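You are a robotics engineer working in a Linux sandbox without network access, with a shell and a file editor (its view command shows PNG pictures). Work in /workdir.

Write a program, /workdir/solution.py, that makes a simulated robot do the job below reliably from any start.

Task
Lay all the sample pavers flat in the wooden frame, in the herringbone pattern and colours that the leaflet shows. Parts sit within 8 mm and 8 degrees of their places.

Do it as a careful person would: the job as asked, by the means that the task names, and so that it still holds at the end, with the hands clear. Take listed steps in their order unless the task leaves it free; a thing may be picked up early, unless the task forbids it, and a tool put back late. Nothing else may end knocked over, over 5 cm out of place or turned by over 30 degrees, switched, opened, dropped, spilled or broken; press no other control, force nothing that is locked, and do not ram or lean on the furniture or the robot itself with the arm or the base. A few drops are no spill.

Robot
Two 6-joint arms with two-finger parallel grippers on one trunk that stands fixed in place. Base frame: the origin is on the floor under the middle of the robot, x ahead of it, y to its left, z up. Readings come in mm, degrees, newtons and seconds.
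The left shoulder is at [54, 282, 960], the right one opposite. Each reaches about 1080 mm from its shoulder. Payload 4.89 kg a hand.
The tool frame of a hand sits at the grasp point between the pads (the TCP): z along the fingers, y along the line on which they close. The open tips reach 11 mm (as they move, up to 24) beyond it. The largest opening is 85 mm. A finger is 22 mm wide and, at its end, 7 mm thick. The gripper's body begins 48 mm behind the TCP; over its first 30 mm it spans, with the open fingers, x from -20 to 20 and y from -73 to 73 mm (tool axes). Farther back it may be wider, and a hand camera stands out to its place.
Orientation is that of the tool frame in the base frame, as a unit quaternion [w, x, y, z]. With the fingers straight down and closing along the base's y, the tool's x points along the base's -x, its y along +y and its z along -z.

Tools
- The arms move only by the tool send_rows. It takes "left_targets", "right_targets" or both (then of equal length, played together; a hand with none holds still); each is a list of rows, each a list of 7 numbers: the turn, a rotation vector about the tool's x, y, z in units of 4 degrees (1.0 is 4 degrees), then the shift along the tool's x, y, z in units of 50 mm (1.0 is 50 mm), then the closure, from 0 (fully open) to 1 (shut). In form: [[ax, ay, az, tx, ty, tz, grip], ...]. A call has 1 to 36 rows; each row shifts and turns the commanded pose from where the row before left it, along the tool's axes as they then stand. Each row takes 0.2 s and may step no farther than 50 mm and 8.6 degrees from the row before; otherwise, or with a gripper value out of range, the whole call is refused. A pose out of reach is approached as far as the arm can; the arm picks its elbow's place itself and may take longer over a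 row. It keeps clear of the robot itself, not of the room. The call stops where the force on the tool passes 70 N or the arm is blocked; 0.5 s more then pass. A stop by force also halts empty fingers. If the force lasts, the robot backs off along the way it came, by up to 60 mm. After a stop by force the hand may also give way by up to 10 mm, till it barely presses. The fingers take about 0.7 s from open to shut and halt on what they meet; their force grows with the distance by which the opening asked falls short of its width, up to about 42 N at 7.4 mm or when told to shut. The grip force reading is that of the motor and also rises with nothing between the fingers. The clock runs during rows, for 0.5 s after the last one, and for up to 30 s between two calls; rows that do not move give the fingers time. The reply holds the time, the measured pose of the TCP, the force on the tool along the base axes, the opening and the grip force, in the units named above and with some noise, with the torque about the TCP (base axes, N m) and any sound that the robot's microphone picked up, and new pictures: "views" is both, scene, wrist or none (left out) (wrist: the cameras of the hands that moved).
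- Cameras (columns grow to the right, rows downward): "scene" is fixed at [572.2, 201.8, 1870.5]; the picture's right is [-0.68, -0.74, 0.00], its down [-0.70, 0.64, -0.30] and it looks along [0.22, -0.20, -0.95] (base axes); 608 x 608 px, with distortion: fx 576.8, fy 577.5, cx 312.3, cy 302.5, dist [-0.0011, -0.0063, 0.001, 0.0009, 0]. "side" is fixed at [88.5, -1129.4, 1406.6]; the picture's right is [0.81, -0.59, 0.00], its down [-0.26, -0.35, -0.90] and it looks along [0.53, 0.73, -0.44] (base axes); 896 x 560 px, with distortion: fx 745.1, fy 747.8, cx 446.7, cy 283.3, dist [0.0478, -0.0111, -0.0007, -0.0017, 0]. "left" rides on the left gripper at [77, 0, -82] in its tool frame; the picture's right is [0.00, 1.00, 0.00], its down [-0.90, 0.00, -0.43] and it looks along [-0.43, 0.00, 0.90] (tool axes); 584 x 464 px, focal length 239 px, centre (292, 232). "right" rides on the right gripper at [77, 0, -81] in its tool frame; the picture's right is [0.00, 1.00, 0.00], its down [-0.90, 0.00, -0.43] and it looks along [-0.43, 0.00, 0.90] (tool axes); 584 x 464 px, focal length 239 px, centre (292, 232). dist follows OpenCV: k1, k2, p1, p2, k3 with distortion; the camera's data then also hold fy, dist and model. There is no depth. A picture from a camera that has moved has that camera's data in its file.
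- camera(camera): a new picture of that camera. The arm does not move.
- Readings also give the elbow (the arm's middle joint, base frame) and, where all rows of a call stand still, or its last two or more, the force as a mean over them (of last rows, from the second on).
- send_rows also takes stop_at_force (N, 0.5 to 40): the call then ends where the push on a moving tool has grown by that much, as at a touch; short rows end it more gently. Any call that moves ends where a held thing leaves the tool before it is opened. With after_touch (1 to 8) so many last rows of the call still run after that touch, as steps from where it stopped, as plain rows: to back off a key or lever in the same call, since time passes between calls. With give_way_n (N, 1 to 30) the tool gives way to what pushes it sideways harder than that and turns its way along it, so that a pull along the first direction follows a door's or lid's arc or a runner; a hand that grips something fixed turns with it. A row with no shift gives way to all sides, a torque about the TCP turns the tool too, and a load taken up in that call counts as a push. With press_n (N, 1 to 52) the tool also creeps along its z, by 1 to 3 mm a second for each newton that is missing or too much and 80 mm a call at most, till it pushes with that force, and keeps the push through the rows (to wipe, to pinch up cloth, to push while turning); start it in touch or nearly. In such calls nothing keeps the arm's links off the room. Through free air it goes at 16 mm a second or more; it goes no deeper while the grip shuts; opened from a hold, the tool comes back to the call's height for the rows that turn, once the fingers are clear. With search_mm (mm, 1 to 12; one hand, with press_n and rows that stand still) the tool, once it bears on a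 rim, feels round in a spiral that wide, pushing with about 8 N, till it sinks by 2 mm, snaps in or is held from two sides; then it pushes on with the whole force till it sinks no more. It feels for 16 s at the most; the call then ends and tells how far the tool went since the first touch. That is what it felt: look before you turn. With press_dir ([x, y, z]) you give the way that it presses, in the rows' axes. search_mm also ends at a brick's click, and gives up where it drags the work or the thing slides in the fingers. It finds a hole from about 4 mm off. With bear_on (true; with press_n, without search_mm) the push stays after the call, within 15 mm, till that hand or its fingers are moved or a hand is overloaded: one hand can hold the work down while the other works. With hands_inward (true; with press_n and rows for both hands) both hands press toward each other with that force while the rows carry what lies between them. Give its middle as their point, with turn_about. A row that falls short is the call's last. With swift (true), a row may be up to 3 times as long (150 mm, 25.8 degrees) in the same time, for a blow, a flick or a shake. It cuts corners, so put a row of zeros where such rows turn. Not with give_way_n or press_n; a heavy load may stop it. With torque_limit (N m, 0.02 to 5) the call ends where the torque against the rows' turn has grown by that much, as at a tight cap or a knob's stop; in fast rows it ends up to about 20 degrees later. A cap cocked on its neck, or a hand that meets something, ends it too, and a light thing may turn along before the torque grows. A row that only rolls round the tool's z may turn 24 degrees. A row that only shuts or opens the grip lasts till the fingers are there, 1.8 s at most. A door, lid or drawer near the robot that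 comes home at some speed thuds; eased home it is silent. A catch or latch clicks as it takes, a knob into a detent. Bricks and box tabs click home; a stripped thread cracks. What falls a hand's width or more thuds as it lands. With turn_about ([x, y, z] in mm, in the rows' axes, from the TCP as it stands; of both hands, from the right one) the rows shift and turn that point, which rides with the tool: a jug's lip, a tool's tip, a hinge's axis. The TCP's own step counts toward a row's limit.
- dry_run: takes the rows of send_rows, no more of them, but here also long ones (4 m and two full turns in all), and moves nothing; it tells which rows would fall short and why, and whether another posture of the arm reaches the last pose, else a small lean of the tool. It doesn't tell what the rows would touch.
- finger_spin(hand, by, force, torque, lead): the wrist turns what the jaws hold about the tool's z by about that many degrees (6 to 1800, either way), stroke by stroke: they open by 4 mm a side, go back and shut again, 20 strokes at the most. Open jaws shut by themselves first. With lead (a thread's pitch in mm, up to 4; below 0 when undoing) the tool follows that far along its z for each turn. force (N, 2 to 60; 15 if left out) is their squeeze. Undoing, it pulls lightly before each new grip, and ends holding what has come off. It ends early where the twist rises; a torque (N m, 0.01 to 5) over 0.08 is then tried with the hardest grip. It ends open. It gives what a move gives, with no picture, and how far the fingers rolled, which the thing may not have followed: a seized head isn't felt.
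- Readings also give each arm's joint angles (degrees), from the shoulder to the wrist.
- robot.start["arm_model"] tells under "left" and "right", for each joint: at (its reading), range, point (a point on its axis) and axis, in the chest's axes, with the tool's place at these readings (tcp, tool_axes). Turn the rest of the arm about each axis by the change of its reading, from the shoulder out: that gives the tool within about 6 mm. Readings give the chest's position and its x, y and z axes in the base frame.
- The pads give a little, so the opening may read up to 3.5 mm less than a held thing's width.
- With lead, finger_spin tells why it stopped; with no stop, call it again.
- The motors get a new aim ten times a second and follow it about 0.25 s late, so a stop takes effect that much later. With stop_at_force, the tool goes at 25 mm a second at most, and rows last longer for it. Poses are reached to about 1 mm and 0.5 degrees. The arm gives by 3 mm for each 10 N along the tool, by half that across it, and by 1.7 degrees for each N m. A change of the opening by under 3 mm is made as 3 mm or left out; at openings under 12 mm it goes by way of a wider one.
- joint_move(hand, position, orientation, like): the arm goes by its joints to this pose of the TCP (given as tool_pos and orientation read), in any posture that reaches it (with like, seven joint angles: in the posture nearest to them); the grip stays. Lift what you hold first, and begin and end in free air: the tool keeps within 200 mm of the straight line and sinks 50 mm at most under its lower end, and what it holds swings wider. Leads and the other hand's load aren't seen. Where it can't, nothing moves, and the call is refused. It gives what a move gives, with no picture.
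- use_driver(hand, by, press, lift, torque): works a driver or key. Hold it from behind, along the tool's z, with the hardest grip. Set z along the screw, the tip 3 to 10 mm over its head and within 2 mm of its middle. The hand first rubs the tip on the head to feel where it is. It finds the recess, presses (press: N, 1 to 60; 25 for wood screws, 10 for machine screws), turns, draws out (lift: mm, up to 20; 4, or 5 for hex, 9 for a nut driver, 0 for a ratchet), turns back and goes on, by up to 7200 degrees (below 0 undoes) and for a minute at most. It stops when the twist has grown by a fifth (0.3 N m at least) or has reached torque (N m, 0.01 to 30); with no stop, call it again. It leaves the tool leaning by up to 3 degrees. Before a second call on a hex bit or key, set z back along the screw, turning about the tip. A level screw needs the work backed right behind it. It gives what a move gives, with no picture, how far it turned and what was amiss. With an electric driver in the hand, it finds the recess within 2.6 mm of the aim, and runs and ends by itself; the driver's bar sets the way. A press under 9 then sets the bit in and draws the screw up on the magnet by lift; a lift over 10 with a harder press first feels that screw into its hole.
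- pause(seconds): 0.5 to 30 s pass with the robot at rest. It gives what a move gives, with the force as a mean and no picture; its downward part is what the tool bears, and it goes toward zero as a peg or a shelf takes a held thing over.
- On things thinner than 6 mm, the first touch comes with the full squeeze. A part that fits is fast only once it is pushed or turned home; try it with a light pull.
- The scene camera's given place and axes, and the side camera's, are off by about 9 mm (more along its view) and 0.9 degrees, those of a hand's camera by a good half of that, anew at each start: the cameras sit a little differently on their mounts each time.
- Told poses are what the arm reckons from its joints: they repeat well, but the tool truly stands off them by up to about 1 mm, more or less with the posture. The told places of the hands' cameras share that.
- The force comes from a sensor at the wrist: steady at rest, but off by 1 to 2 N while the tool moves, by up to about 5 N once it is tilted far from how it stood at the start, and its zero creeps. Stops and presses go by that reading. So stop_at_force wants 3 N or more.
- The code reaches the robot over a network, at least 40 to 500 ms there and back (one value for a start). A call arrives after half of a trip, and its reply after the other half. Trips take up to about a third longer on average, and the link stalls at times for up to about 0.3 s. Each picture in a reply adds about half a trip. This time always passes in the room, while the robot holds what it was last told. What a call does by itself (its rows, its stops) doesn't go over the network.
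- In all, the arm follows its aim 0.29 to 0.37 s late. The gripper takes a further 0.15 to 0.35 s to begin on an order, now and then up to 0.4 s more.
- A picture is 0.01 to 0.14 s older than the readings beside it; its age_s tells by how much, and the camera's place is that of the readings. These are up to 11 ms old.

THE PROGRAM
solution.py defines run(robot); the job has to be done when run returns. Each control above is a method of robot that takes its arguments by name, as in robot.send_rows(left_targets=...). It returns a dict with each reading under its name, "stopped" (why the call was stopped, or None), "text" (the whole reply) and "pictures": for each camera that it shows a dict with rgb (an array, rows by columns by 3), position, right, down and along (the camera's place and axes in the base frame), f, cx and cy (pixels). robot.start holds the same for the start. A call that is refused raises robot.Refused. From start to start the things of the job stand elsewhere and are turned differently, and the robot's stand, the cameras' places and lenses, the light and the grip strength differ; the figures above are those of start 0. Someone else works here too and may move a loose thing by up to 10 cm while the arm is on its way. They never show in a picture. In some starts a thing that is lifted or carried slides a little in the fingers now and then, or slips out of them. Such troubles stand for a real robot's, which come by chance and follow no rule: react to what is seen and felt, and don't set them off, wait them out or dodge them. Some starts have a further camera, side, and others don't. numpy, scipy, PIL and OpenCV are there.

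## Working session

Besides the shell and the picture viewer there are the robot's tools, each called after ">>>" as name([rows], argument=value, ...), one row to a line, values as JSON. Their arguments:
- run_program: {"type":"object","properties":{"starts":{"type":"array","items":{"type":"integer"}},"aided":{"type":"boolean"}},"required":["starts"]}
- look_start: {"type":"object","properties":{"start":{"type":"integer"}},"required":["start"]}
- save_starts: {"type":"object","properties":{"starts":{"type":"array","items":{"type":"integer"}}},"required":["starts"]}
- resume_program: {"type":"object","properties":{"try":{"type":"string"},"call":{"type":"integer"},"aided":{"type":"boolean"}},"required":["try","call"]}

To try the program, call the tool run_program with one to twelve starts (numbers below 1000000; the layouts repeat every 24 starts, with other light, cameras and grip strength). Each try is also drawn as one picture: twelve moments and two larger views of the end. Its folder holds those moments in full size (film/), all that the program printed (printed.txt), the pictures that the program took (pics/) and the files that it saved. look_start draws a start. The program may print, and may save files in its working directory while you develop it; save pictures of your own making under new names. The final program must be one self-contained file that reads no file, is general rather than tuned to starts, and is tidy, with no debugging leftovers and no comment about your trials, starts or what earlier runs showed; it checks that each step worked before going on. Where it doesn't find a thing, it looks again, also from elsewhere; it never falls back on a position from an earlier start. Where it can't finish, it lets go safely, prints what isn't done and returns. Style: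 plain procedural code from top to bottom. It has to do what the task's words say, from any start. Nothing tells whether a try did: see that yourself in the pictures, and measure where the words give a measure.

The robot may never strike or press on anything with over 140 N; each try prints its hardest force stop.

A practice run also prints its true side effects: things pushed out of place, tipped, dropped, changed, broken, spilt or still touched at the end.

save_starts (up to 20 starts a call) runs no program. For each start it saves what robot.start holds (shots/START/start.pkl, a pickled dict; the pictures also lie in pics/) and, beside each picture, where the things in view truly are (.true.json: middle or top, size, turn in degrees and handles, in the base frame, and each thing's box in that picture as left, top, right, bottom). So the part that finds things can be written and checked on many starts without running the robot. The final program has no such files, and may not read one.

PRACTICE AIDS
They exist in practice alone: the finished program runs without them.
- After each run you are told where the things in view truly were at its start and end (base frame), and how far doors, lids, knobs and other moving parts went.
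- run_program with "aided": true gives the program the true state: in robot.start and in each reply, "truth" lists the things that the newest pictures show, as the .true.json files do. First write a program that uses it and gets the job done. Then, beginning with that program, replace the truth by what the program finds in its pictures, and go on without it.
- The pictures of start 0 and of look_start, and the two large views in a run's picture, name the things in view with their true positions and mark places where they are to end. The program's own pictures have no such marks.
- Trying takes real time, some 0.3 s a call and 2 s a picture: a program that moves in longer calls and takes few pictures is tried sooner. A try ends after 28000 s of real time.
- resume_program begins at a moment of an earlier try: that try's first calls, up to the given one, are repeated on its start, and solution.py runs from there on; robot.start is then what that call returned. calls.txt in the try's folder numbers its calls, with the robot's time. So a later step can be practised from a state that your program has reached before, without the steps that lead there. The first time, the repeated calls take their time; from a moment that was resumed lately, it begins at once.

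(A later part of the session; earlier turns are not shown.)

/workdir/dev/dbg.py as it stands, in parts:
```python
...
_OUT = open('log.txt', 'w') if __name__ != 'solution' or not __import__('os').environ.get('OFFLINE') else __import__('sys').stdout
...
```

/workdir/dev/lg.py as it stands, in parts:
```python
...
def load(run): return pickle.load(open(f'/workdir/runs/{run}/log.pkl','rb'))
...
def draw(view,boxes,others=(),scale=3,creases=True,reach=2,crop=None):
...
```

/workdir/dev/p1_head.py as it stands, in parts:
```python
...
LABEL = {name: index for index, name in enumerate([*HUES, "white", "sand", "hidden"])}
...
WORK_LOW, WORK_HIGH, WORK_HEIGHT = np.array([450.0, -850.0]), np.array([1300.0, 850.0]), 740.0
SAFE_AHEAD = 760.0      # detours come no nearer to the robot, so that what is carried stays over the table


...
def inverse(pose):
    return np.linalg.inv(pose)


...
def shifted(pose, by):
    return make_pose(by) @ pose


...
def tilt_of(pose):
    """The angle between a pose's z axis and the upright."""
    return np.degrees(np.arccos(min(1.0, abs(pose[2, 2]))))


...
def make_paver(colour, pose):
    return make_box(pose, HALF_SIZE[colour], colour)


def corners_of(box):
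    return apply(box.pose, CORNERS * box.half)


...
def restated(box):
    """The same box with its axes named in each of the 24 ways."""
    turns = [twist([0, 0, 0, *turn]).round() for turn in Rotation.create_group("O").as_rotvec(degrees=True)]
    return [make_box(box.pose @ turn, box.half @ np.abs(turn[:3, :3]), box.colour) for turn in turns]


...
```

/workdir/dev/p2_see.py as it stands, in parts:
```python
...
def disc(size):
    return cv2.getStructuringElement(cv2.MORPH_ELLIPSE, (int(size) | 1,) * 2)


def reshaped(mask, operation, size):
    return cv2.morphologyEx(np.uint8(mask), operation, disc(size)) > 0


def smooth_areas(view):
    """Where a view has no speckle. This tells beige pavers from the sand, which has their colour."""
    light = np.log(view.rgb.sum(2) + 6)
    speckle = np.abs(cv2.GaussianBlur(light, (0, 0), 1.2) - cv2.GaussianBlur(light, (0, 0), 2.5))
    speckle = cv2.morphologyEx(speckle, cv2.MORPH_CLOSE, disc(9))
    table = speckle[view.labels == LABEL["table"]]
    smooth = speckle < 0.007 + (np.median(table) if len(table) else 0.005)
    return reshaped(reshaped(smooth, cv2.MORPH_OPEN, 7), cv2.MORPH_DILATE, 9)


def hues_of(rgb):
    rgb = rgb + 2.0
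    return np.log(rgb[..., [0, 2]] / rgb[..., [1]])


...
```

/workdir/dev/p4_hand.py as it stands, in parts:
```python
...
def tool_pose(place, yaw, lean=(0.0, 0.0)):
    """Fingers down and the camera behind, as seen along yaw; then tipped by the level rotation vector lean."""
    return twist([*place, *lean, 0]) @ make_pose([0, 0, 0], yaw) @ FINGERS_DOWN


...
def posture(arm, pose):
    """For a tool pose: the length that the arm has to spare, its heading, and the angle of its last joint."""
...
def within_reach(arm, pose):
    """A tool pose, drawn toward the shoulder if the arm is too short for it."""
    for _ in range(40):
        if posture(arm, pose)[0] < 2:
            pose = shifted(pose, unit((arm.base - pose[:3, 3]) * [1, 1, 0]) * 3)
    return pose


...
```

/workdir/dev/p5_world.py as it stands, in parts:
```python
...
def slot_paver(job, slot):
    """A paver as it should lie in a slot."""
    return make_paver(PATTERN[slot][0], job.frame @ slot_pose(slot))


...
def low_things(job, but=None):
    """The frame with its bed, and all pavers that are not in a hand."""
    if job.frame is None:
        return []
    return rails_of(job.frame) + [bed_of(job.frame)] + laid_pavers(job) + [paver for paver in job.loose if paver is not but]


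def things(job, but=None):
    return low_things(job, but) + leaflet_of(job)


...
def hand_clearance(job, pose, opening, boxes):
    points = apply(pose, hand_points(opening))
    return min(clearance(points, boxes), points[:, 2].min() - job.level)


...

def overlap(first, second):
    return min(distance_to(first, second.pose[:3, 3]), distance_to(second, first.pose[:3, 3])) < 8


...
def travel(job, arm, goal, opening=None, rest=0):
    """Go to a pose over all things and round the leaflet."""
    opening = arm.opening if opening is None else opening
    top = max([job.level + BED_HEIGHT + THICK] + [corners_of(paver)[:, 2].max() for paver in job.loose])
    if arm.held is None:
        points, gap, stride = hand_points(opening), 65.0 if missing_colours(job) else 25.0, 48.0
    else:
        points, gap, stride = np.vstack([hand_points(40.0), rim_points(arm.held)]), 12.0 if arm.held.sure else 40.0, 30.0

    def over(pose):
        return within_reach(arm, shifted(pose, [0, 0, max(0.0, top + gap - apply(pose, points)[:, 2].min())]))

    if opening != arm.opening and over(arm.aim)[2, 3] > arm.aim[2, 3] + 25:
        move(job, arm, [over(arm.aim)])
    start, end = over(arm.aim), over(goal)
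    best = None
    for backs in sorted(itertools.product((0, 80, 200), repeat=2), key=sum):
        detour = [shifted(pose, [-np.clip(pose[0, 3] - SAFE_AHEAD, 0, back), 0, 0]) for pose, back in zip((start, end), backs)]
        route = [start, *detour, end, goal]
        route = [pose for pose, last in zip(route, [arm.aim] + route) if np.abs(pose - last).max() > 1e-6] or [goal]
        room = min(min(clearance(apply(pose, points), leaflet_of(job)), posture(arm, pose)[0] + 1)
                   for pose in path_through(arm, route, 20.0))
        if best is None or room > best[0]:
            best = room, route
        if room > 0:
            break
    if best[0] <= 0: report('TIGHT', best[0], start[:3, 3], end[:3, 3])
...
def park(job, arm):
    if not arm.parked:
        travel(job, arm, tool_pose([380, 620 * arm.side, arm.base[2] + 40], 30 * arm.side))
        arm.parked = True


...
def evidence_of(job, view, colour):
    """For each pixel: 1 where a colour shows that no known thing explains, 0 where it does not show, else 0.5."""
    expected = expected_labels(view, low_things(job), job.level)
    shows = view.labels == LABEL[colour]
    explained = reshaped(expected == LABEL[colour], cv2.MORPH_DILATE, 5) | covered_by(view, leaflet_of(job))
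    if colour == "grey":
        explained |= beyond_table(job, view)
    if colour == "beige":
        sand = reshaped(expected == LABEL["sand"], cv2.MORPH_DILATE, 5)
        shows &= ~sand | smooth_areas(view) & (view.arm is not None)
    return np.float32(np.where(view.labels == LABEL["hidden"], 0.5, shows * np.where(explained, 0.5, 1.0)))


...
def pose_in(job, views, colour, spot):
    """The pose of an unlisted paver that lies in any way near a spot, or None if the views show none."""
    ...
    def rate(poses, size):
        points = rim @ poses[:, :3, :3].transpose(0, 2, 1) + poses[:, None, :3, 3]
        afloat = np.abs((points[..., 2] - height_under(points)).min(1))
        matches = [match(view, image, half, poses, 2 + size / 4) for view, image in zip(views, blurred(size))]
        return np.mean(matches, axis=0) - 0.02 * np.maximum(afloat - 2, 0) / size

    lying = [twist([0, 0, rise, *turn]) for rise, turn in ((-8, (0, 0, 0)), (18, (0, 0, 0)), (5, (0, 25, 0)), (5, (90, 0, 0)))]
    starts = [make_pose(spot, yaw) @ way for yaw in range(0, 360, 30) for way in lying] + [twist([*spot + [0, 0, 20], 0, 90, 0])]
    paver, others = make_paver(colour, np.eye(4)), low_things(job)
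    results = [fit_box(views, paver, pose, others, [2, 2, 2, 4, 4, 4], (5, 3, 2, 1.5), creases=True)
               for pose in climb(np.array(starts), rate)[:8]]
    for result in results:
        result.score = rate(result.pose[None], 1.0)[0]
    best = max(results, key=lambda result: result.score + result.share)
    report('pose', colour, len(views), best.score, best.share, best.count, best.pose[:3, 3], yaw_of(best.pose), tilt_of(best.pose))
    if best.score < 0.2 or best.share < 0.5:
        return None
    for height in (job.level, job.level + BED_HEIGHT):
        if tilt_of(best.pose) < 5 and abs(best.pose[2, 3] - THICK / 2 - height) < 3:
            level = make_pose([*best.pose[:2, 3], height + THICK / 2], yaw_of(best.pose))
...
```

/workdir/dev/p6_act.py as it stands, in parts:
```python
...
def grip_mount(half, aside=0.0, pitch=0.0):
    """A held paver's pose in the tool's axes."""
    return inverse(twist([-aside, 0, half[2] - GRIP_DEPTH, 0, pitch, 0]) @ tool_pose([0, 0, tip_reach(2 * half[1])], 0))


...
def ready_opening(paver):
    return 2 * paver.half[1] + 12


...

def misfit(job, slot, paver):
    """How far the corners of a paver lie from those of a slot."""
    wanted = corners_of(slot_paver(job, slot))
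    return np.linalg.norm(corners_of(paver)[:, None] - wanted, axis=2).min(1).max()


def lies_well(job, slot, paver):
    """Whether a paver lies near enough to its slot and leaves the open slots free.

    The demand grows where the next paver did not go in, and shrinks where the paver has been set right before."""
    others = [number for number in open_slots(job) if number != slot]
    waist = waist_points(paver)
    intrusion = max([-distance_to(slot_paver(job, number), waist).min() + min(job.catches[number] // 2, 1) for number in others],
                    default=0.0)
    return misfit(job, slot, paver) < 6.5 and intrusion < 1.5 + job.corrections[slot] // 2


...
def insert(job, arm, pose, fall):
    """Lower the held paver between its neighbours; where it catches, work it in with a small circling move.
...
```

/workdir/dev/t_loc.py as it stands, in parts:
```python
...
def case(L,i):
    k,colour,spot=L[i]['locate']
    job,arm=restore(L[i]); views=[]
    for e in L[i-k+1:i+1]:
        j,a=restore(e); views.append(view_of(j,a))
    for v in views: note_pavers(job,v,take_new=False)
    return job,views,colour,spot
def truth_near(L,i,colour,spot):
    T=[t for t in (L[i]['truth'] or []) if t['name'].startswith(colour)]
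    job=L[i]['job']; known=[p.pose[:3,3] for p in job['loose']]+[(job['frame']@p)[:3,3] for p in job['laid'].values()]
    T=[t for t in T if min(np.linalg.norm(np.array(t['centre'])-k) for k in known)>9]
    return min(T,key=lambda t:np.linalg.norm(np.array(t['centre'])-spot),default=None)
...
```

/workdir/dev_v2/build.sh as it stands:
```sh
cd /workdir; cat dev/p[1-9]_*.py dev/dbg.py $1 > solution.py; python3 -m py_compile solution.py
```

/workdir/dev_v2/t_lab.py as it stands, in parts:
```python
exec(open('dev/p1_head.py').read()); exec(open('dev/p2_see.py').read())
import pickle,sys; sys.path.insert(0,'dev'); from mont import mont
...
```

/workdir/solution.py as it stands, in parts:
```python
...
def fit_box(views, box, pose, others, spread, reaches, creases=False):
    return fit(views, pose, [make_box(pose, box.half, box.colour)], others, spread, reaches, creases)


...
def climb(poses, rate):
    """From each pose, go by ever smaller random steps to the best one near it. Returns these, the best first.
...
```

View /workdir/v/a.png

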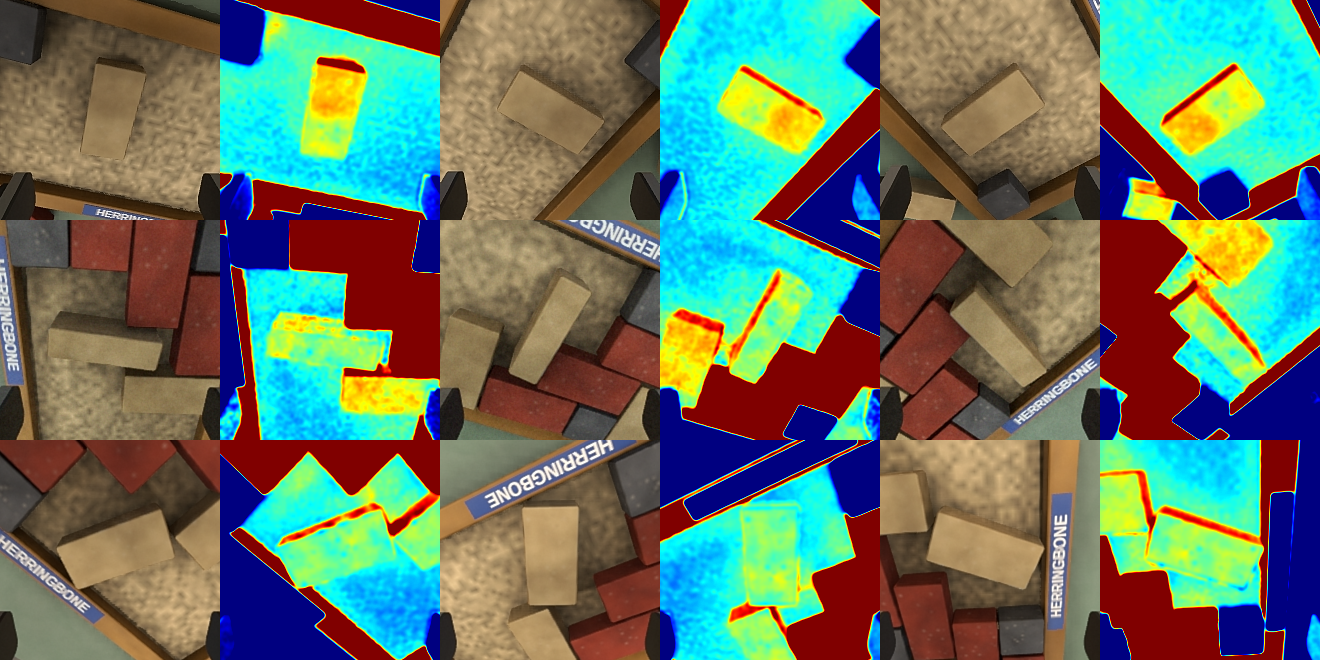

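```bash
cd /workdir/dev; python3 - <<'E'
def sub(path, old, new, count=1):
    s=open(path).read(); assert old in s, (path, old); open(path,'w').write(s.replace(old,new,count))
s=open('p2_see.py').read()
a=s.index('def smooth_areas'); b=s.index('def hues_of')
s=s[:a]+'''def beige_on_sand(view, sand):
    """Where a view shows beige pavers in front of the sand. They have its colour, but are smooth and a little warmer."""
    light = np.log(view.rgb.sum(2) + 6)
    speckle = np.abs(cv2.GaussianBlur(light, (0, 0), 1.2) - cv2.GaussianBlur(light, (0, 0), 2.5))
    speckle = cv2.morphologyEx(speckle, cv2.MORPH_CLOSE, disc(9))
    table = speckle[view.labels == LABEL["table"]]
    smooth = speckle < 0.007 + (np.median(table) if len(table) else 0.005)
    smooth = reshaped(reshaped(smooth, cv2.MORPH_OPEN, 7), cv2.MORPH_DILATE, 9)
    blurred = cv2.GaussianBlur(view.rgb, (0, 0), 1.5) + 2
    warmth = np.log(blurred[..., 0] / blurred[..., 2])
    bare = warmth[sand & ~smooth & (view.labels == LABEL["beige"])]
    warmth -= np.percentile(bare, 40) if len(bare) else 0
    alike = np.isin(view.labels, [LABEL["beige"], LABEL["wood"]])
    return reshaped(reshaped(sand & alike & (warmth > np.where(smooth, 0.02, 0.1)), cv2.MORPH_CLOSE, 5), cv2.MORPH_OPEN, 7)


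'''+s[b:]
open('p2_see.py','w').write(s)
sub('p5_world.py','''        sand = reshaped(expected == LABEL["sand"], cv2.MORPH_DILATE, 5)
        shows &= ~sand | smooth_areas(view) & (view.arm is not None)
''','''        sand = expected == LABEL["sand"]
        shows &= ~reshaped(sand, cv2.MORPH_DILATE, 5)
        shows = reshaped(shows | beige_on_sand(view, sand), cv2.MORPH_CLOSE, 5)
''')
sub('p5_world.py','''    paver, others = make_paver(colour, np.eye(4)), low_things(job)
    results = [fit_box(views, paver, pose, others, [2, 2, 2, 4, 4, 4], (5, 3, 2, 1.5), creases=True)
               for pose in climb(np.array(starts), rate)[:8]]
''','''    distinct = []
    for pose in climb(np.array(starts), rate):
        paver = make_paver(colour, pose)
        if all(mismatch(paver, other) > 4 for other in distinct):
            distinct.append(paver)
    others = low_things(job)
    results = [fit_box(views, paver, paver.pose, others, [2, 2, 2, 4, 4, 4], (6, 4, 3, 2, 1.5), creases=True)
               for paver in distinct[:16]]
''')
sub('p5_world.py','''def overlap(first, second):''','''def mismatch(first, second):
    """How far the corners of one box lie from those of another."""
    return np.linalg.norm(corners_of(first)[:, None] - corners_of(second), axis=2).min(1).max()


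def overlap(first, second):''')
s=open('p6_act.py').read()
a=s.index('def misfit'); b=s.index('def lies_well')
s=s[:a]+s[b:]
s=s.replace('misfit(job, slot, paver)','mismatch(paver, slot_paver(job, slot))')
open('p6_act.py','w').write(s)
sub('p5_world.py','''        detour = [shifted(pose, [-np.clip(pose[0, 3] - SAFE_AHEAD, 0, back), 0, 0]) for pose, back in zip((start, end), backs)]
''','''        detour = [within_reach(arm, shifted(pose, [max(-back, nearest - pose[0, 3]), 0, 0])) for pose, back in zip((start, end), backs)]
''')
sub('p5_world.py','''    best = None
    for backs''','''    nearest = PARKED_AHEAD if arm.held is None or np.linalg.norm((end - start)[:2, 3]) < 40 else job.frame[0, 3] - 60
    best = None
    for backs''')
sub('p5_world.py','"""Go to a pose over all things and round the leaflet."""','"""Go to a pose over all things and round the leaflet; a held paver is kept well in from the table\'s edge."""')
sub('p5_world.py','tool_pose([380, 620','tool_pose([PARKED_AHEAD, 620')
sub('p1_head.py','SAFE_AHEAD = 760.0      # detours come no nearer to the robot, so that what is carried stays over the table\n','PARKED_AHEAD = 380.0    # of a hand that is out of the way\n')
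E
sh build.sh; cd ..; cat > dev/t_locall.py <<'E'
import sys; sys.path.insert(0,'/workdir/dev')
from t_loc import *
import io,contextlib,time
for run in sys.argv[1:]:
    L=load(run); seen=[]
    for i,e in enumerate(L):
        if 'locate' not in e: continue
        k,colour,spot=e['locate']; t=truth_near(L,i,colour,spot)
        if t is None or np.linalg.norm(np.array(t['centre'])-spot)>45 or seen.count(t['centre'])>=2: continue
        seen.append(t['centre'])
        job,views,colour,spot=case(L,i)
        S._OUT=io.StringIO(); pose=pose_in(job,views,colour,spot); txt=S._OUT.getvalue().split()
        err=None if pose is None else (np.round(pose[:3,3]-t['centre'],1).tolist(),round(tilt_of(pose)-min(t['tilt'],180-t['tilt']),1))
        bad=pose is None or np.abs(err[0]).max()>2.2 or abs(err[1])>4
        if bad or os.environ.get('ALL'): print(run,e['n'],colour,txt[4:7],t['centre'],t['tilt'],err)
    print(run,len(seen),'cases')
E
(ALL=1 python3 dev/t_locall.py 009_start1 > v/o1.txt &  python3 dev/t_locall.py 009_start2 > v/o2.txt; wait); cat v/o1.txt v/o2.txt
```

```text
009_start1 62 beige ['0.91', '0.94', '325'] [813.0, 9.0, 762.0] 0 ([-0.6, 0.0, 0.2], 0.0)
009_start1 70 beige ['0.94', '0.94', '360'] [813.0, 9.0, 762.0] 0 ([-0.8, 0.2, 0.2], 0.0)
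009_start1 156 beige ['0.95', '0.93', '343'] [858.0, 170.0, 760.0] 90 ([0.1, -0.5, 0.4], -0.3)
009_start1 180 beige ['1.0', '0.98', '326'] [859.0, 188.0, 752.0] 180 ([-0.5, -0.4, 0.2], 0.0)
009_start1 237 red ['0.98', '0.94', '298'] [616.0, -19.0, 752.0] 180 ([0.1, 0.1, 0.2], 0.0)
009_start1 302 red ['0.78', '0.8', '325'] [744.0, 15.0, 778.0] 26 ([-0.2, 0.2, -0.6], -0.4)
009_start1 318 red ['0.84', '0.96', '291'] [774.0, 36.0, 781.0] 24 ([-0.6, -0.3, 0.4], -0.2)
009_start1 365 red ['0.98', '0.91', '326'] [646.0, 10.0, 752.0] 0 ([-0.7, 0.5, 0.2], 0.0)
009_start1 383 red ['0.84', '0.84', '370'] [769.0, 35.0, 781.0] 38 ([0.3, -0.6, -0.4], -1.0)
009_start1 491 red ['0.83', '0.81', '357'] [772.0, 34.0, 779.0] 27 ([0.2, 0.1, -0.2], -0.7)
009_start1 576 red ['0.86', '0.8', '369'] [770.0, 29.0, 780.0] 28 ([-0.2, 0.2, 0.1], -0.4)
009_start1 599 red ['0.83', '0.86', '351'] [771.0, 31.0, 780.0] 28 ([0.0, 0.1, -0.7], -0.8)
009_start1 615 red ['0.91', '0.94', '348'] [763.0, 18.0, 780.0] 42 ([-0.2, 0.1, -0.1], -1.6)
009_start1 644 red ['0.8', '0.89', '316'] [732.0, 5.0, 776.0] 21 ([-0.5, 0.8, -0.3], -0.8)
009_start1 660 red ['0.92', '0.9', '378'] [761.0, 17.0, 779.0] 39 ([0.6, -0.0, 0.4], -0.9)
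009_start1 15 cases
009_start2 645 beige ['0.55', '0.3', '376'] [808.0, -31.0, 786.0] 0 None
009_start2 797 beige ['0.13', '0.78', '401'] [792.0, -21.0, 786.0] 180 None
009_start2 817 beige ['0.58', '0.36', '349'] [792.0, -21.0, 786.0] 180 None
009_start2 907 red ['0.53', '0.32', '436'] [774.0, 86.0, 762.0] 0 None
009_start2 917 red ['0.45', '0.4', '370'] [774.0, 86.0, 762.0] 0 None
009_start2 952 grey ['0.17', '0.32', '209'] [733.0, 64.0, 762.0] 180 None
009_start2 978 grey ['0.28', '0.3', '220'] [733.0, 64.0, 762.0] 180 None
009_start2 25 cases
```

```bash
cd /workdir; python3 dev/t_loc.py 009_start2:645 009_start2:797 009_start2:907; grep 'pose\|retrieve\|DROP\|NOT\|CROOK\|press\|SLID\|FRAME\|UNSURE' runs/009_start2/log.txt | awk -F'[][]' '$2>590' | cut -c1-130 | head -60
```

```text
{'name': 'beige paver', 'centre': [808.0, -31.0, 786.0], 'size': [82.0, 40.0, 24.0], 'yaw': 1.0, 'tilt': 0, 'foot_top_z': [774.0, 798.0]}
[0] pose beige 3 0.55 0.3 376 [759.0, -24.6, 776.0] -21.02 19.19
{'name': 'beige paver', 'centre': [792.0, -21.0, 786.0], 'size': [82.0, 40.0, 24.0], 'yaw': 1.0, 'tilt': 180, 'foot_top_z': [774.0, 798.0]}
[0] pose beige 3 0.13 0.78 401 [792.3, -20.7, 784.9] 1.55 0.7
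{'name': 'red paver', 'centre': [774.0, 86.0, 762.0], 'size': [82.0, 40.0, 24.0], 'yaw': -90.0, 'tilt': 0, 'foot_top_z': [750.0, 774.0]}
[0] pose red 3 0.53 0.32 436 [764.1, 105.7, 791.8] -179.18 53.41
[592] pose beige 3 0.59 0.5 343 [759.6, -20.0, 768.8] 156.51 39.29
[599] NOTFOUND beige [779.7, -20.9, 763.3]
[605] press 0.08 [-23.94, -65.78, 0.0] [1.8, 2.7, 5.4]
[617] DROP beige 8 12
[625] pose beige 3 0.52 0.37 409 [808.5, -29.5, 790.5] 0.78 45.71
[631] pose beige 3 0.49 0.3 349 [761.0, -20.7, 769.8] 159.75 14.29
[637] pose beige 3 0.15 0.13 372 [762.3, -113.0, 761.7] 67.46 8.16
[645] pose beige 3 0.61 0.24 432 [756.7, -23.2, 792.1] 153.2 67.92
[651] pose beige 3 0.32 0.23 350 [829.4, -52.6, 793.4] -84.54 12.86
[657] pose beige 3 0.28 0.13 298 [758.1, -116.7, 772.8] -129.87 18.39
[667] pose beige 3 0.5 0.27 400 [755.0, -23.0, 794.8] 154.29 76.93
[675] pose beige 3 0.46 0.86 342 [807.8, -30.9, 784.6] -179.32 0.24
[675] retrieve beige None ('right', [40.75, 20.0, 12.0], [-15.0, 27.0], 0.0, 0.24)
[712] STOPPED stopped in row 3 (right hand): the held thing left the tool; the commanded pose is now the measured one
[721] pose beige 3 0.99 1.0 314 [637.6, -29.5, 751.1] -77.4 0.84
[731] DROP beige 7 16
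[739] pose beige 3 0.91 0.92 352 [648.9, -10.2, 759.2] -101.02 89.89
[739] retrieve beige None ('right', [40.75, 12.0, 20.0], [-0.0, 36.36], 0.0, 0.16)
[757] pose beige 3 0.94 0.96 331 [630.3, -9.8, 751.1] 89.88 0.37
[767] DROP beige 6 16
[775] pose beige 3 0.85 0.96 372 [674.1, -16.1, 769.7] 23.31 27.13
[775] retrieve beige None ('right', [40.75, 20.0, 12.0], [-15.0, 27.0], 0.0, 27.13)
[789] DROP beige 0 5
[797] pose beige 3 0.64 0.32 406 [790.4, -18.7, 789.5] 2.44 45.64
[803] pose beige 3 0.55 0.22 370 [796.2, -18.5, 782.4] 2.33 67.81
[809] pose beige 3 0.07 0.8 280 [792.3, -20.9, 785.0] -178.39 0.84
[817] pose beige 3 0.15 0.79 364 [792.0, -20.8, 784.9] -178.55 0.88
[823] pose beige 3 0.21 0.16 267 [811.6, -123.6, 770.8] -27.67 77.34
[829] pose beige 3 0.49 0.17 346 [762.3, -17.1, 782.4] 167.62 29.85
[839] pose beige 3 0.62 0.19 408 [792.8, -19.9, 787.0] 4.17 71.0
[847] pose beige 3 0.1 0.81 324 [792.4, -20.8, 784.3] 1.58 1.38
[860] NOTFOUND beige [779.4, -20.9, 763.3]
[898] NOTLAID 4
[907] pose red 3 0.54 0.33 436 [763.9, 105.7, 790.9] -179.25 52.63
[917] pose red 3 0.48 0.36 377 [768.5, 105.7, 788.3] 0.49 65.64
[936] NOTFOUND red [773.4, 81.6, 763.3]
[944] NOTLAID 6
[952] pose grey 3 0.22 0.21 224 [733.7, 69.1, 766.4] 89.87 68.99
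[968] pose grey 3 0.24 0.33 246 [1101.4, -242.9, 760.4] 1.15 80.44
[978] pose grey 3 0.3 0.24 223 [731.3, 70.8, 768.5] 177.68 84.2
[985] pose grey 2 0.33 0.46 198 [1102.3, 164.4, 764.4] -176.13 73.29
[991] pose grey 3 0.26 0.27 267 [753.9, 702.4, 766.3] -171.42 72.63
[999] pose grey 3 0.28 0.3 252 [1127.3, 167.4, 758.9] -178.16 53.12
[1005] pose grey 3 0.23 0.26 248 [866.1, 703.3, 766.1] -31.27 74.41
[1013] pose grey 3 0.2 0.34 220 [699.5, 706.4, 759.5] 179.33 76.57
[1013] NOTFOUND grey [732.7, 61.3, 763.3]
[1055] UNSURE red [642.0, 86.5, 751.3] (0.67, 0.13, 0.76)
[1063] pose red 3 0.66 0.43 395 [642.1, 86.0, 776.0] 90.03 38.17
[1069] pose red 3 0.63 0.83 286 [774.4, 85.5, 761.0] -90.34 0.75
[1104] UNSURE grey [642.1, 73.3, 751.3] (0.74, 0.26, 0.73)
[1112] pose grey 3 0.85 0.69 201 [733.1, 63.5, 762.6] 2.04 10.26
[1112] retrieve grey None None
[1115] press -1.73 [-0.0, -30.0, 0.0] [0.0, 2.5, 6.4]
[1125] pose grey 3 0.86 0.91 240 [733.7, 38.8, 761.1] -88.22 1.78
[1125] retrieve grey None ('left', [20.0, 20.0, 12.0], [-0.0, 27.0], 0.0, 0.0)
[1140] press -0.07 [0.0, 0.0, 0.0] [-0.9, -0.2, 1.9]
[1194] SLID 0.76 0.89 93 [0.19, -0.02, -0.52, -0.65]
[1220] SLID 0.75 0.89 92 [0.48, -0.12, -0.72, -1.2]
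[1319] SLID 0.74 0.88 92 [0.28, -0.1, -0.74, -0.97]
[1415] STOPPED stopped in row 3 (left hand): the held thing left the tool; the commanded pose is now the measured one
```

View /workdir/v/a.png

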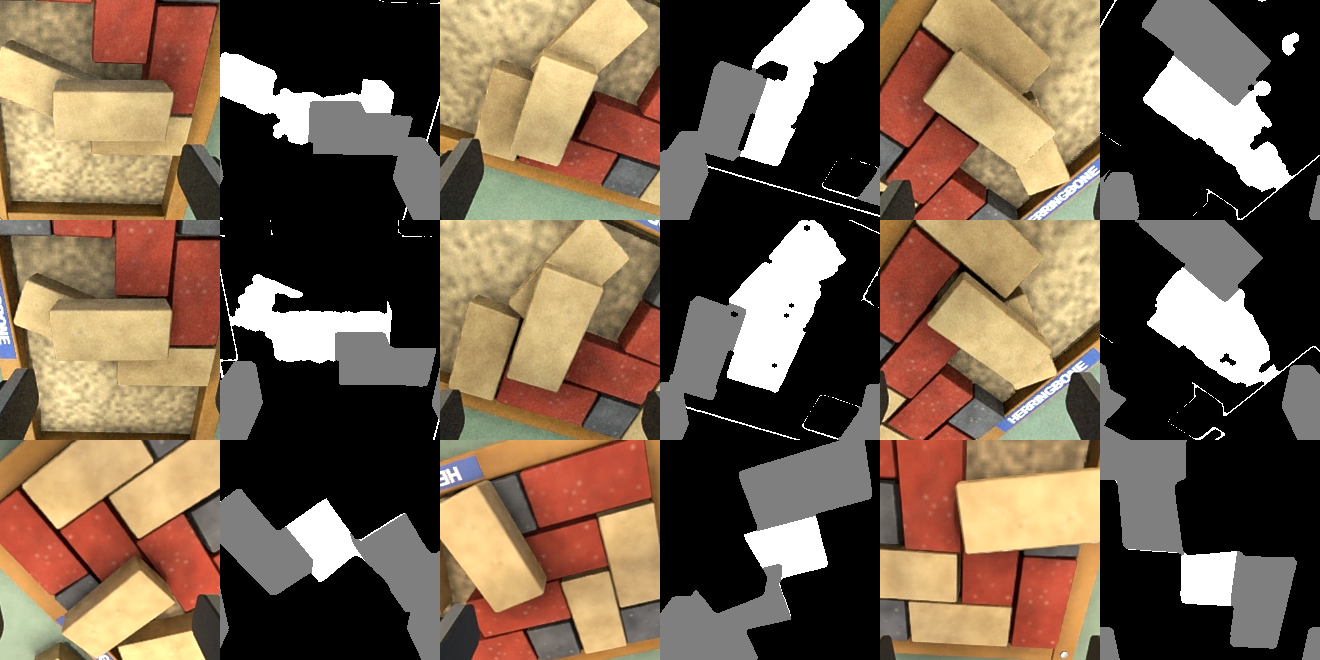

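```bash
cd /workdir; grep -n 'TEXT' runs/009_start2/log.txt | cut -c1-150 | head; grep -A3 -B4 'left the tool' runs/009_start2/log.txt | grep -v '\] frame' | cut -c1-150 | tail -42; python3 - <<'E'
import sys; sys.path.insert(0,'/workdir/dev')
from lg import *
for r in ('009_start1','009_start2'):
    L=load(r); o=L[-1]['job']['outline']; print(o.points[o.vertices].round().tolist())
E
```

```text
441:[1092] TEXT heard: thud
[60] pose beige 3 0.98 0.91 343 [640.5, -128.7, 751.5] -100.39 0.57
--
[703] laid 8 [1.0, 1.0] 71 [-0.79, -1.46, 1.39] moved [0.25, 0.17, -0.04]
[705] laid 9 [0.74, 0.76] 90 [0.29, 0.52, 0.25] moved [0.35, 0.11, -0.21]
[707] plan 10 right beige [641.5, -22.0, 751.3] 90.48 1.0 1.0 None
[712] STOPPED stopped in row 3 (right hand): the held thing left the tool; the commanded pose is now the measured one
[712] setback a paver slipped out of the fingers
[715] spots beige [(3607, [635.0, -32.0]), (2037, [759.0, -20.0])]
[721] pose beige 3 0.99 1.0 314 [637.6, -29.5, 751.1] -77.4 0.84
--
[1406] laid 8 [0.91, 0.91] 45 [-0.61, -1.69, 1.51] moved [-0.09, 0.02, 0.03]
[1408] laid 9 [0.65, 0.66] 82 [0.15, 0.26, 0.15] moved [-0.06, -0.06, 0.07]
[1410] plan 10 left beige [641.7, -21.7, 751.3] 89.4 1.0 1.0 None
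[1415] STOPPED stopped in row 3 (left hand): the held thing left the tool; the commanded pose is now the measured one
[1415] setback a paver slipped out of the fingers
[1417] spots beige [(3651, [637.0, -11.0]), (1271, [756.0, -27.0])]
[1423] pose beige 3 0.96 0.99 319 [639.2, -13.1, 751.3] 64.51 1.55
--
[1641] CATCH 24.67 0 [-0.17, -0.07] [-0.7, 0.3, -1.1] 40.0
[1643] CATCH 24.37 0 [0.23, 0.03] [0.8, -0.1, 1.1] 40.0
[1644] setback a paver did not go into its place
[1644] aside beige [40.75, 20.0, 12.0] True [642.0, -7.4, 778.5] 0.54
[1645] STOPPED stopped in row 15 (left hand): the held thing left the tool; the commanded pose is now the measured one
[1645] setback a paver slipped out of the fingers
[1648] spots beige [(3520, [650.0, -19.0]), (1339, [753.0, -26.0])]
[1654] pose beige 3 0.91 0.9 349 [653.7, -22.8, 751.4] -74.9 0.59
--
[2156] laid 8 [0.93, 0.93] 46 [-0.6, -1.67, 1.43] moved [0.06, -0.0, -0.14]
[2158] laid 9 [0.7, 0.69] 90 [0.81, 0.03, 0.14] moved [0.03, 0.1, -0.08]
[2160] plan 10 left beige [641.6, -22.8, 751.3] 89.69 1.0 1.0 None
[2165] STOPPED stopped in row 3 (left hand): the held thing left the tool; the commanded pose is now the measured one
[2165] setback a paver slipped out of the fingers
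[2168] spots beige [(3528, [639.0, -12.0]), (1538, [753.0, -27.0])]
[2174] pose beige 3 0.93 0.9 349 [641.9, -16.2, 751.2] -75.84 0.96
--
[2337] laid 8 [0.91, 0.91] 45 [-0.57, -1.66, 1.48] moved [0.06, 0.05, -0.12]
[2339] laid 9 [0.71, 0.71] 90 [1.01, -0.19, 0.03] moved [0.03, -0.04, -0.17]
[2341] plan 10 left beige [641.4, -22.6, 751.3] 89.81 1.0 0.97 None
[2346] STOPPED stopped in row 3 (left hand): the held thing left the tool; the commanded pose is now the measured one
[2346] setback a paver slipped out of the fingers
[2349] spots beige [(3560, [639.0, -19.0]), (1342, [756.0, -26.0])]
[2355] pose beige 3 0.93 0.94 319 [641.8, -22.5, 751.3] 89.66 0.22
[[575.0, 360.0], [576.0, -612.0], [577.0, -687.0], [577.0, -714.0], [581.0, -741.0], [584.0, -746.0], [598.0, -751.0], [1070.0, -757.0], [1101.0, -756.0], [1209.0, -753.0], [1277.0, -749.0], [1280.0, -746.0], [1282.0, -741.0], [1284.0, -669.0], [1284.0, -588.0], [1284.0, -330.0], [1281.0, 539.0], [1280.0, 573.0], [1278.0, 620.0], [1276.0, 641.0], [1272.0, 646.0], [1268.0, 649.0], [1093.0, 655.0], [1079.0, 656.0], [617.0, 651.0], [584.0, 644.0], [579.0, 637.0], [577.0, 631.0], [576.0, 614.0], [575.0, 501.0]]
[[656.0, -699.0], [1135.0, -696.0], [1256.0, -689.0], [1263.0, -688.0], [1268.0, -685.0], [1271.0, -679.0], [1271.0, -674.0], [1273.0, -630.0], [1273.0, -611.0], [1274.0, -506.0], [1279.0, 329.0], [1280.0, 544.0], [1280.0, 626.0], [1279.0, 651.0], [1278.0, 683.0], [1277.0, 688.0], [1272.0, 695.0], [1237.0, 699.0], [1115.0, 705.0], [659.0, 708.0], [591.0, 702.0], [586.0, 701.0], [584.0, 700.0], [581.0, 695.0], [580.0, 691.0], [579.0, 493.0], [579.0, -389.0], [579.0, -513.0], [580.0, -660.0], [581.0, -678.0], [582.0, -685.0], [587.0, -692.0], [591.0, -693.0], [641.0, -698.0]]
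```

```bash
cd /workdir; awk -F'[][]' '$2>=1013 && $2<1105' runs/009_start2/log.txt | grep -v '\] frame\|laid' | cut -c1-150; grep -v '\] frame\|STOPPED' runs/009_start1/log.txt | tail -4 | cut -c1-150; grep -h '\] frame' runs/009_start[12]/log.txt | python3 -c "
import sys,re
m=[]
for l in sys.stdin:
    c=eval(l[l.rindex('[('):]); m.append(min([s for s,n in c if n>25],default=1))
m.sort(); print(len(m),m[:12])"; grep -h '\] laid' runs/009_start[12]/log.txt | grep -v colour | python3 -c "
import sys,re
m=sorted(max(eval(re.search(r'laid \d+ (\[.*?\])',l).group(1))) for l in sys.stdin); print(len(m),m[:40])"
```

```text
[1013] pose grey 3 0.2 0.34 220 [699.5, 706.4, 759.5] 179.33 76.57
[1013] NOTFOUND grey [732.7, 61.3, 763.3]
[1018] plan 4 right red [913.3, -341.4, 751.3] 63.78 1.0 0.98 None
[1024] held 0.93 0.93 92 [0.47, 0.12, -0.72, -0.47]
[1026] held 0.7 0.7 92 [-0.86, -0.01, 0.36, -0.29]
[1028] CATCH 26.24 8 [0.78, -0.18] [2.2, -0.7, 1.1] 40.0
[1030] CATCH 25.84 8 [-0.42, 0.82] [0.5, -1.0, 1.6] 40.0
[1031] setback a paver did not go into its place
[1033] held 0.57 0.57 91 [-0.35, 0.02, 0.12, -0.16]
[1035] CATCH 26.06 8 [0.27, -0.54] [1.9, -0.2, 0.9] 40.0
[1037] CATCH 25.86 8 [-0.03, 0.76] [-0.2, -0.1, 1.4] 40.0
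[1038] setback a paver did not go into its place
[1038] aside red [40.75, 20.0, 12.0] True [642.2, 73.0, 778.2] 0.92
[1039] setback the hand fell short of its aim
[1039] aside red [40.75, 20.0, 12.0] True [642.2, 73.0, 778.2] 0.92
[1040] setback the hand fell short of its aim
[1040] aside red [40.75, 20.0, 12.0] True [642.2, 73.0, 778.2] 0.92
[1055] UNSURE red [642.0, 86.5, 751.3] (0.67, 0.13, 0.76)
[1057] spots red [(4093, [645.0, 85.0]), (2027, [778.0, 93.0])]
[1063] pose red 3 0.66 0.43 395 [642.1, 86.0, 776.0] 90.03 38.17
[1069] pose red 3 0.63 0.83 286 [774.4, 85.5, 761.0] -90.34 0.75
[1071] plan 6 left grey [641.3, -254.3, 751.3] 44.9 1.0 0.89 None
[1077] held 0.92 0.92 60 [0.48, -0.0, -0.32, -0.17]
[1079] held 0.77 0.77 60 [-0.62, 0.12, 0.46, -0.15]
[1081] CATCH 24.25 8 [1.06, -0.57] [-2.0, -0.3, 1.2] 40.0
[1083] CATCH 24.45 8 [0.36, 0.73] [-0.7, -0.9, 2.3] 40.0
[1084] setback a paver did not go into its place
[1086] held 0.77 0.77 60 [-0.01, 0.03, 0.02, -0.09]
[1088] CATCH 24.5 8 [-0.03, 0.41] [-0.1, 0.5, 1.6] 40.0
[1090] CATCH 24.7 8 [0.87, -0.29] [-1.2, -0.4, 2.0] 40.0
[1091] setback a paver did not go into its place
[1091] aside grey [20.0, 20.0, 12.0] True [642.7, 73.9, 778.0] 0.4
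[1092] TEXT heard: thud
[1092] setback the hand fell short of its aim
[1092] aside grey [20.0, 20.0, 12.0] True [642.7, 73.9, 778.0] 0.4
[1093] setback the hand fell short of its aim
[1093] aside grey [20.0, 20.0, 12.0] True [642.7, 73.9, 778.0] 0.4
[1104] UNSURE grey [642.1, 73.3, 751.3] (0.74, 0.26, 0.73)
[652] setback a paver slipped out of the fingers
[654] spots red [(4261, [766.0, 16.0])]
[660] pose red 3 0.92 0.9 378 [761.6, 17.0, 779.4] -122.4 38.07
[660] retrieve red None None
269 [0.19, 0.23, 0.25, 0.46, 0.52, 0.58, 0.6, 0.67, 0.67, 0.73, 0.75, 0.75]
287 [0.62, 0.63, 0.63, 0.64, 0.64, 0.65, 0.65, 0.66, 0.66, 0.66, 0.66, 0.67, 0.67, 0.67, 0.67, 0.67, 0.67, 0.67, 0.67, 0.68, 0.68, 0.68, 0.68, 0.68, 0.68, 0.69, 0.69, 0.69, 0.69, 0.69, 0.7, 0.7, 0.7, 0.7, 0.7, 0.7, 0.71, 0.71, 0.71, 0.71]
```

```bash
cd /workdir; cat > dev/t_grip.py <<'E'
import sys; sys.path.insert(0,'/workdir/dev')
from t_loc import *
run,n=sys.argv[1].split(':'); L=load(run); i=next(i for i,e in enumerate(L) if e['n']==int(n))
job,views,colour,spot=case(L,i); pose=pose_in(job,views,colour,spot); paver=make_paver(colour,pose); print(pose.round(2))
boxes=things(job)
for seat in restated(paver):
    if seat.pose[2,2]<0.5 or seat.half[1]>25: continue
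    for arm in job.arms:
        p=seat.pose@inverse(grip_mount(seat.half,0,0)); print(seat.half,arm.name,np.round(posture(arm,p)),round(tilt_of(p)),[round(hand_clearance(job,seat.pose@inverse(grip_mount(seat.half,a,0)),ready_opening(seat),boxes),1) for a in (-28,-15,0,15,28)])
cv2.imwrite('v/a.png',np.hstack([draw(v,[paver],boxes,scale=1,crop=80)[:220] [:, :] if 0 else cv2.resize(draw(v,[paver],boxes,scale=1,crop=80),(300,300)) for v in views]))
E
python3 dev/t_grip.py 009_start1:660
```

```text
[0] pose red 3 0.92 0.9 378 [761.6, 17.0, 779.4] 57.6 38.07
[[  0.52  -0.61  -0.6  761.57]
 [  0.82   0.55   0.16  16.99]
 [  0.23  -0.57   0.79 779.37]
 [  0.     0.     0.     1.  ]]
[40.75 20.   12.  ] right [ 194.   31. -151.] 38 [-0.2, -1.5, -7.2, -7.1, -4.6]
[40.75 20.   12.  ] left [ 259.  -22. -106.] 38 [-0.2, -1.5, -7.2, -7.1, -4.6]
[40.75 20.   12.  ] right [194.  31.  29.] 38 [-4.6, -7.1, -7.2, -1.5, -0.2]
[40.75 20.   12.  ] left [259. -22.  74.] 38 [-4.6, -7.1, -7.2, -1.5, -0.2]
[40.75 12.   20.  ] right [-16.  10.  70.] 55 [1.3, 7.2, 14.7, 11.3, 8.3]
[40.75 12.   20.  ] left [-151.  -25.   96.] 55 [1.3, 7.2, 14.7, 11.3, 8.3]
[40.75 12.   20.  ] right [ -16.   10. -110.] 55 [8.3, 11.3, 14.7, 7.2, 1.3]
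[40.75 12.   20.  ] left [-151.  -25.  -84.] 55 [8.3, 11.3, 14.7, 7.2, 1.3]
```

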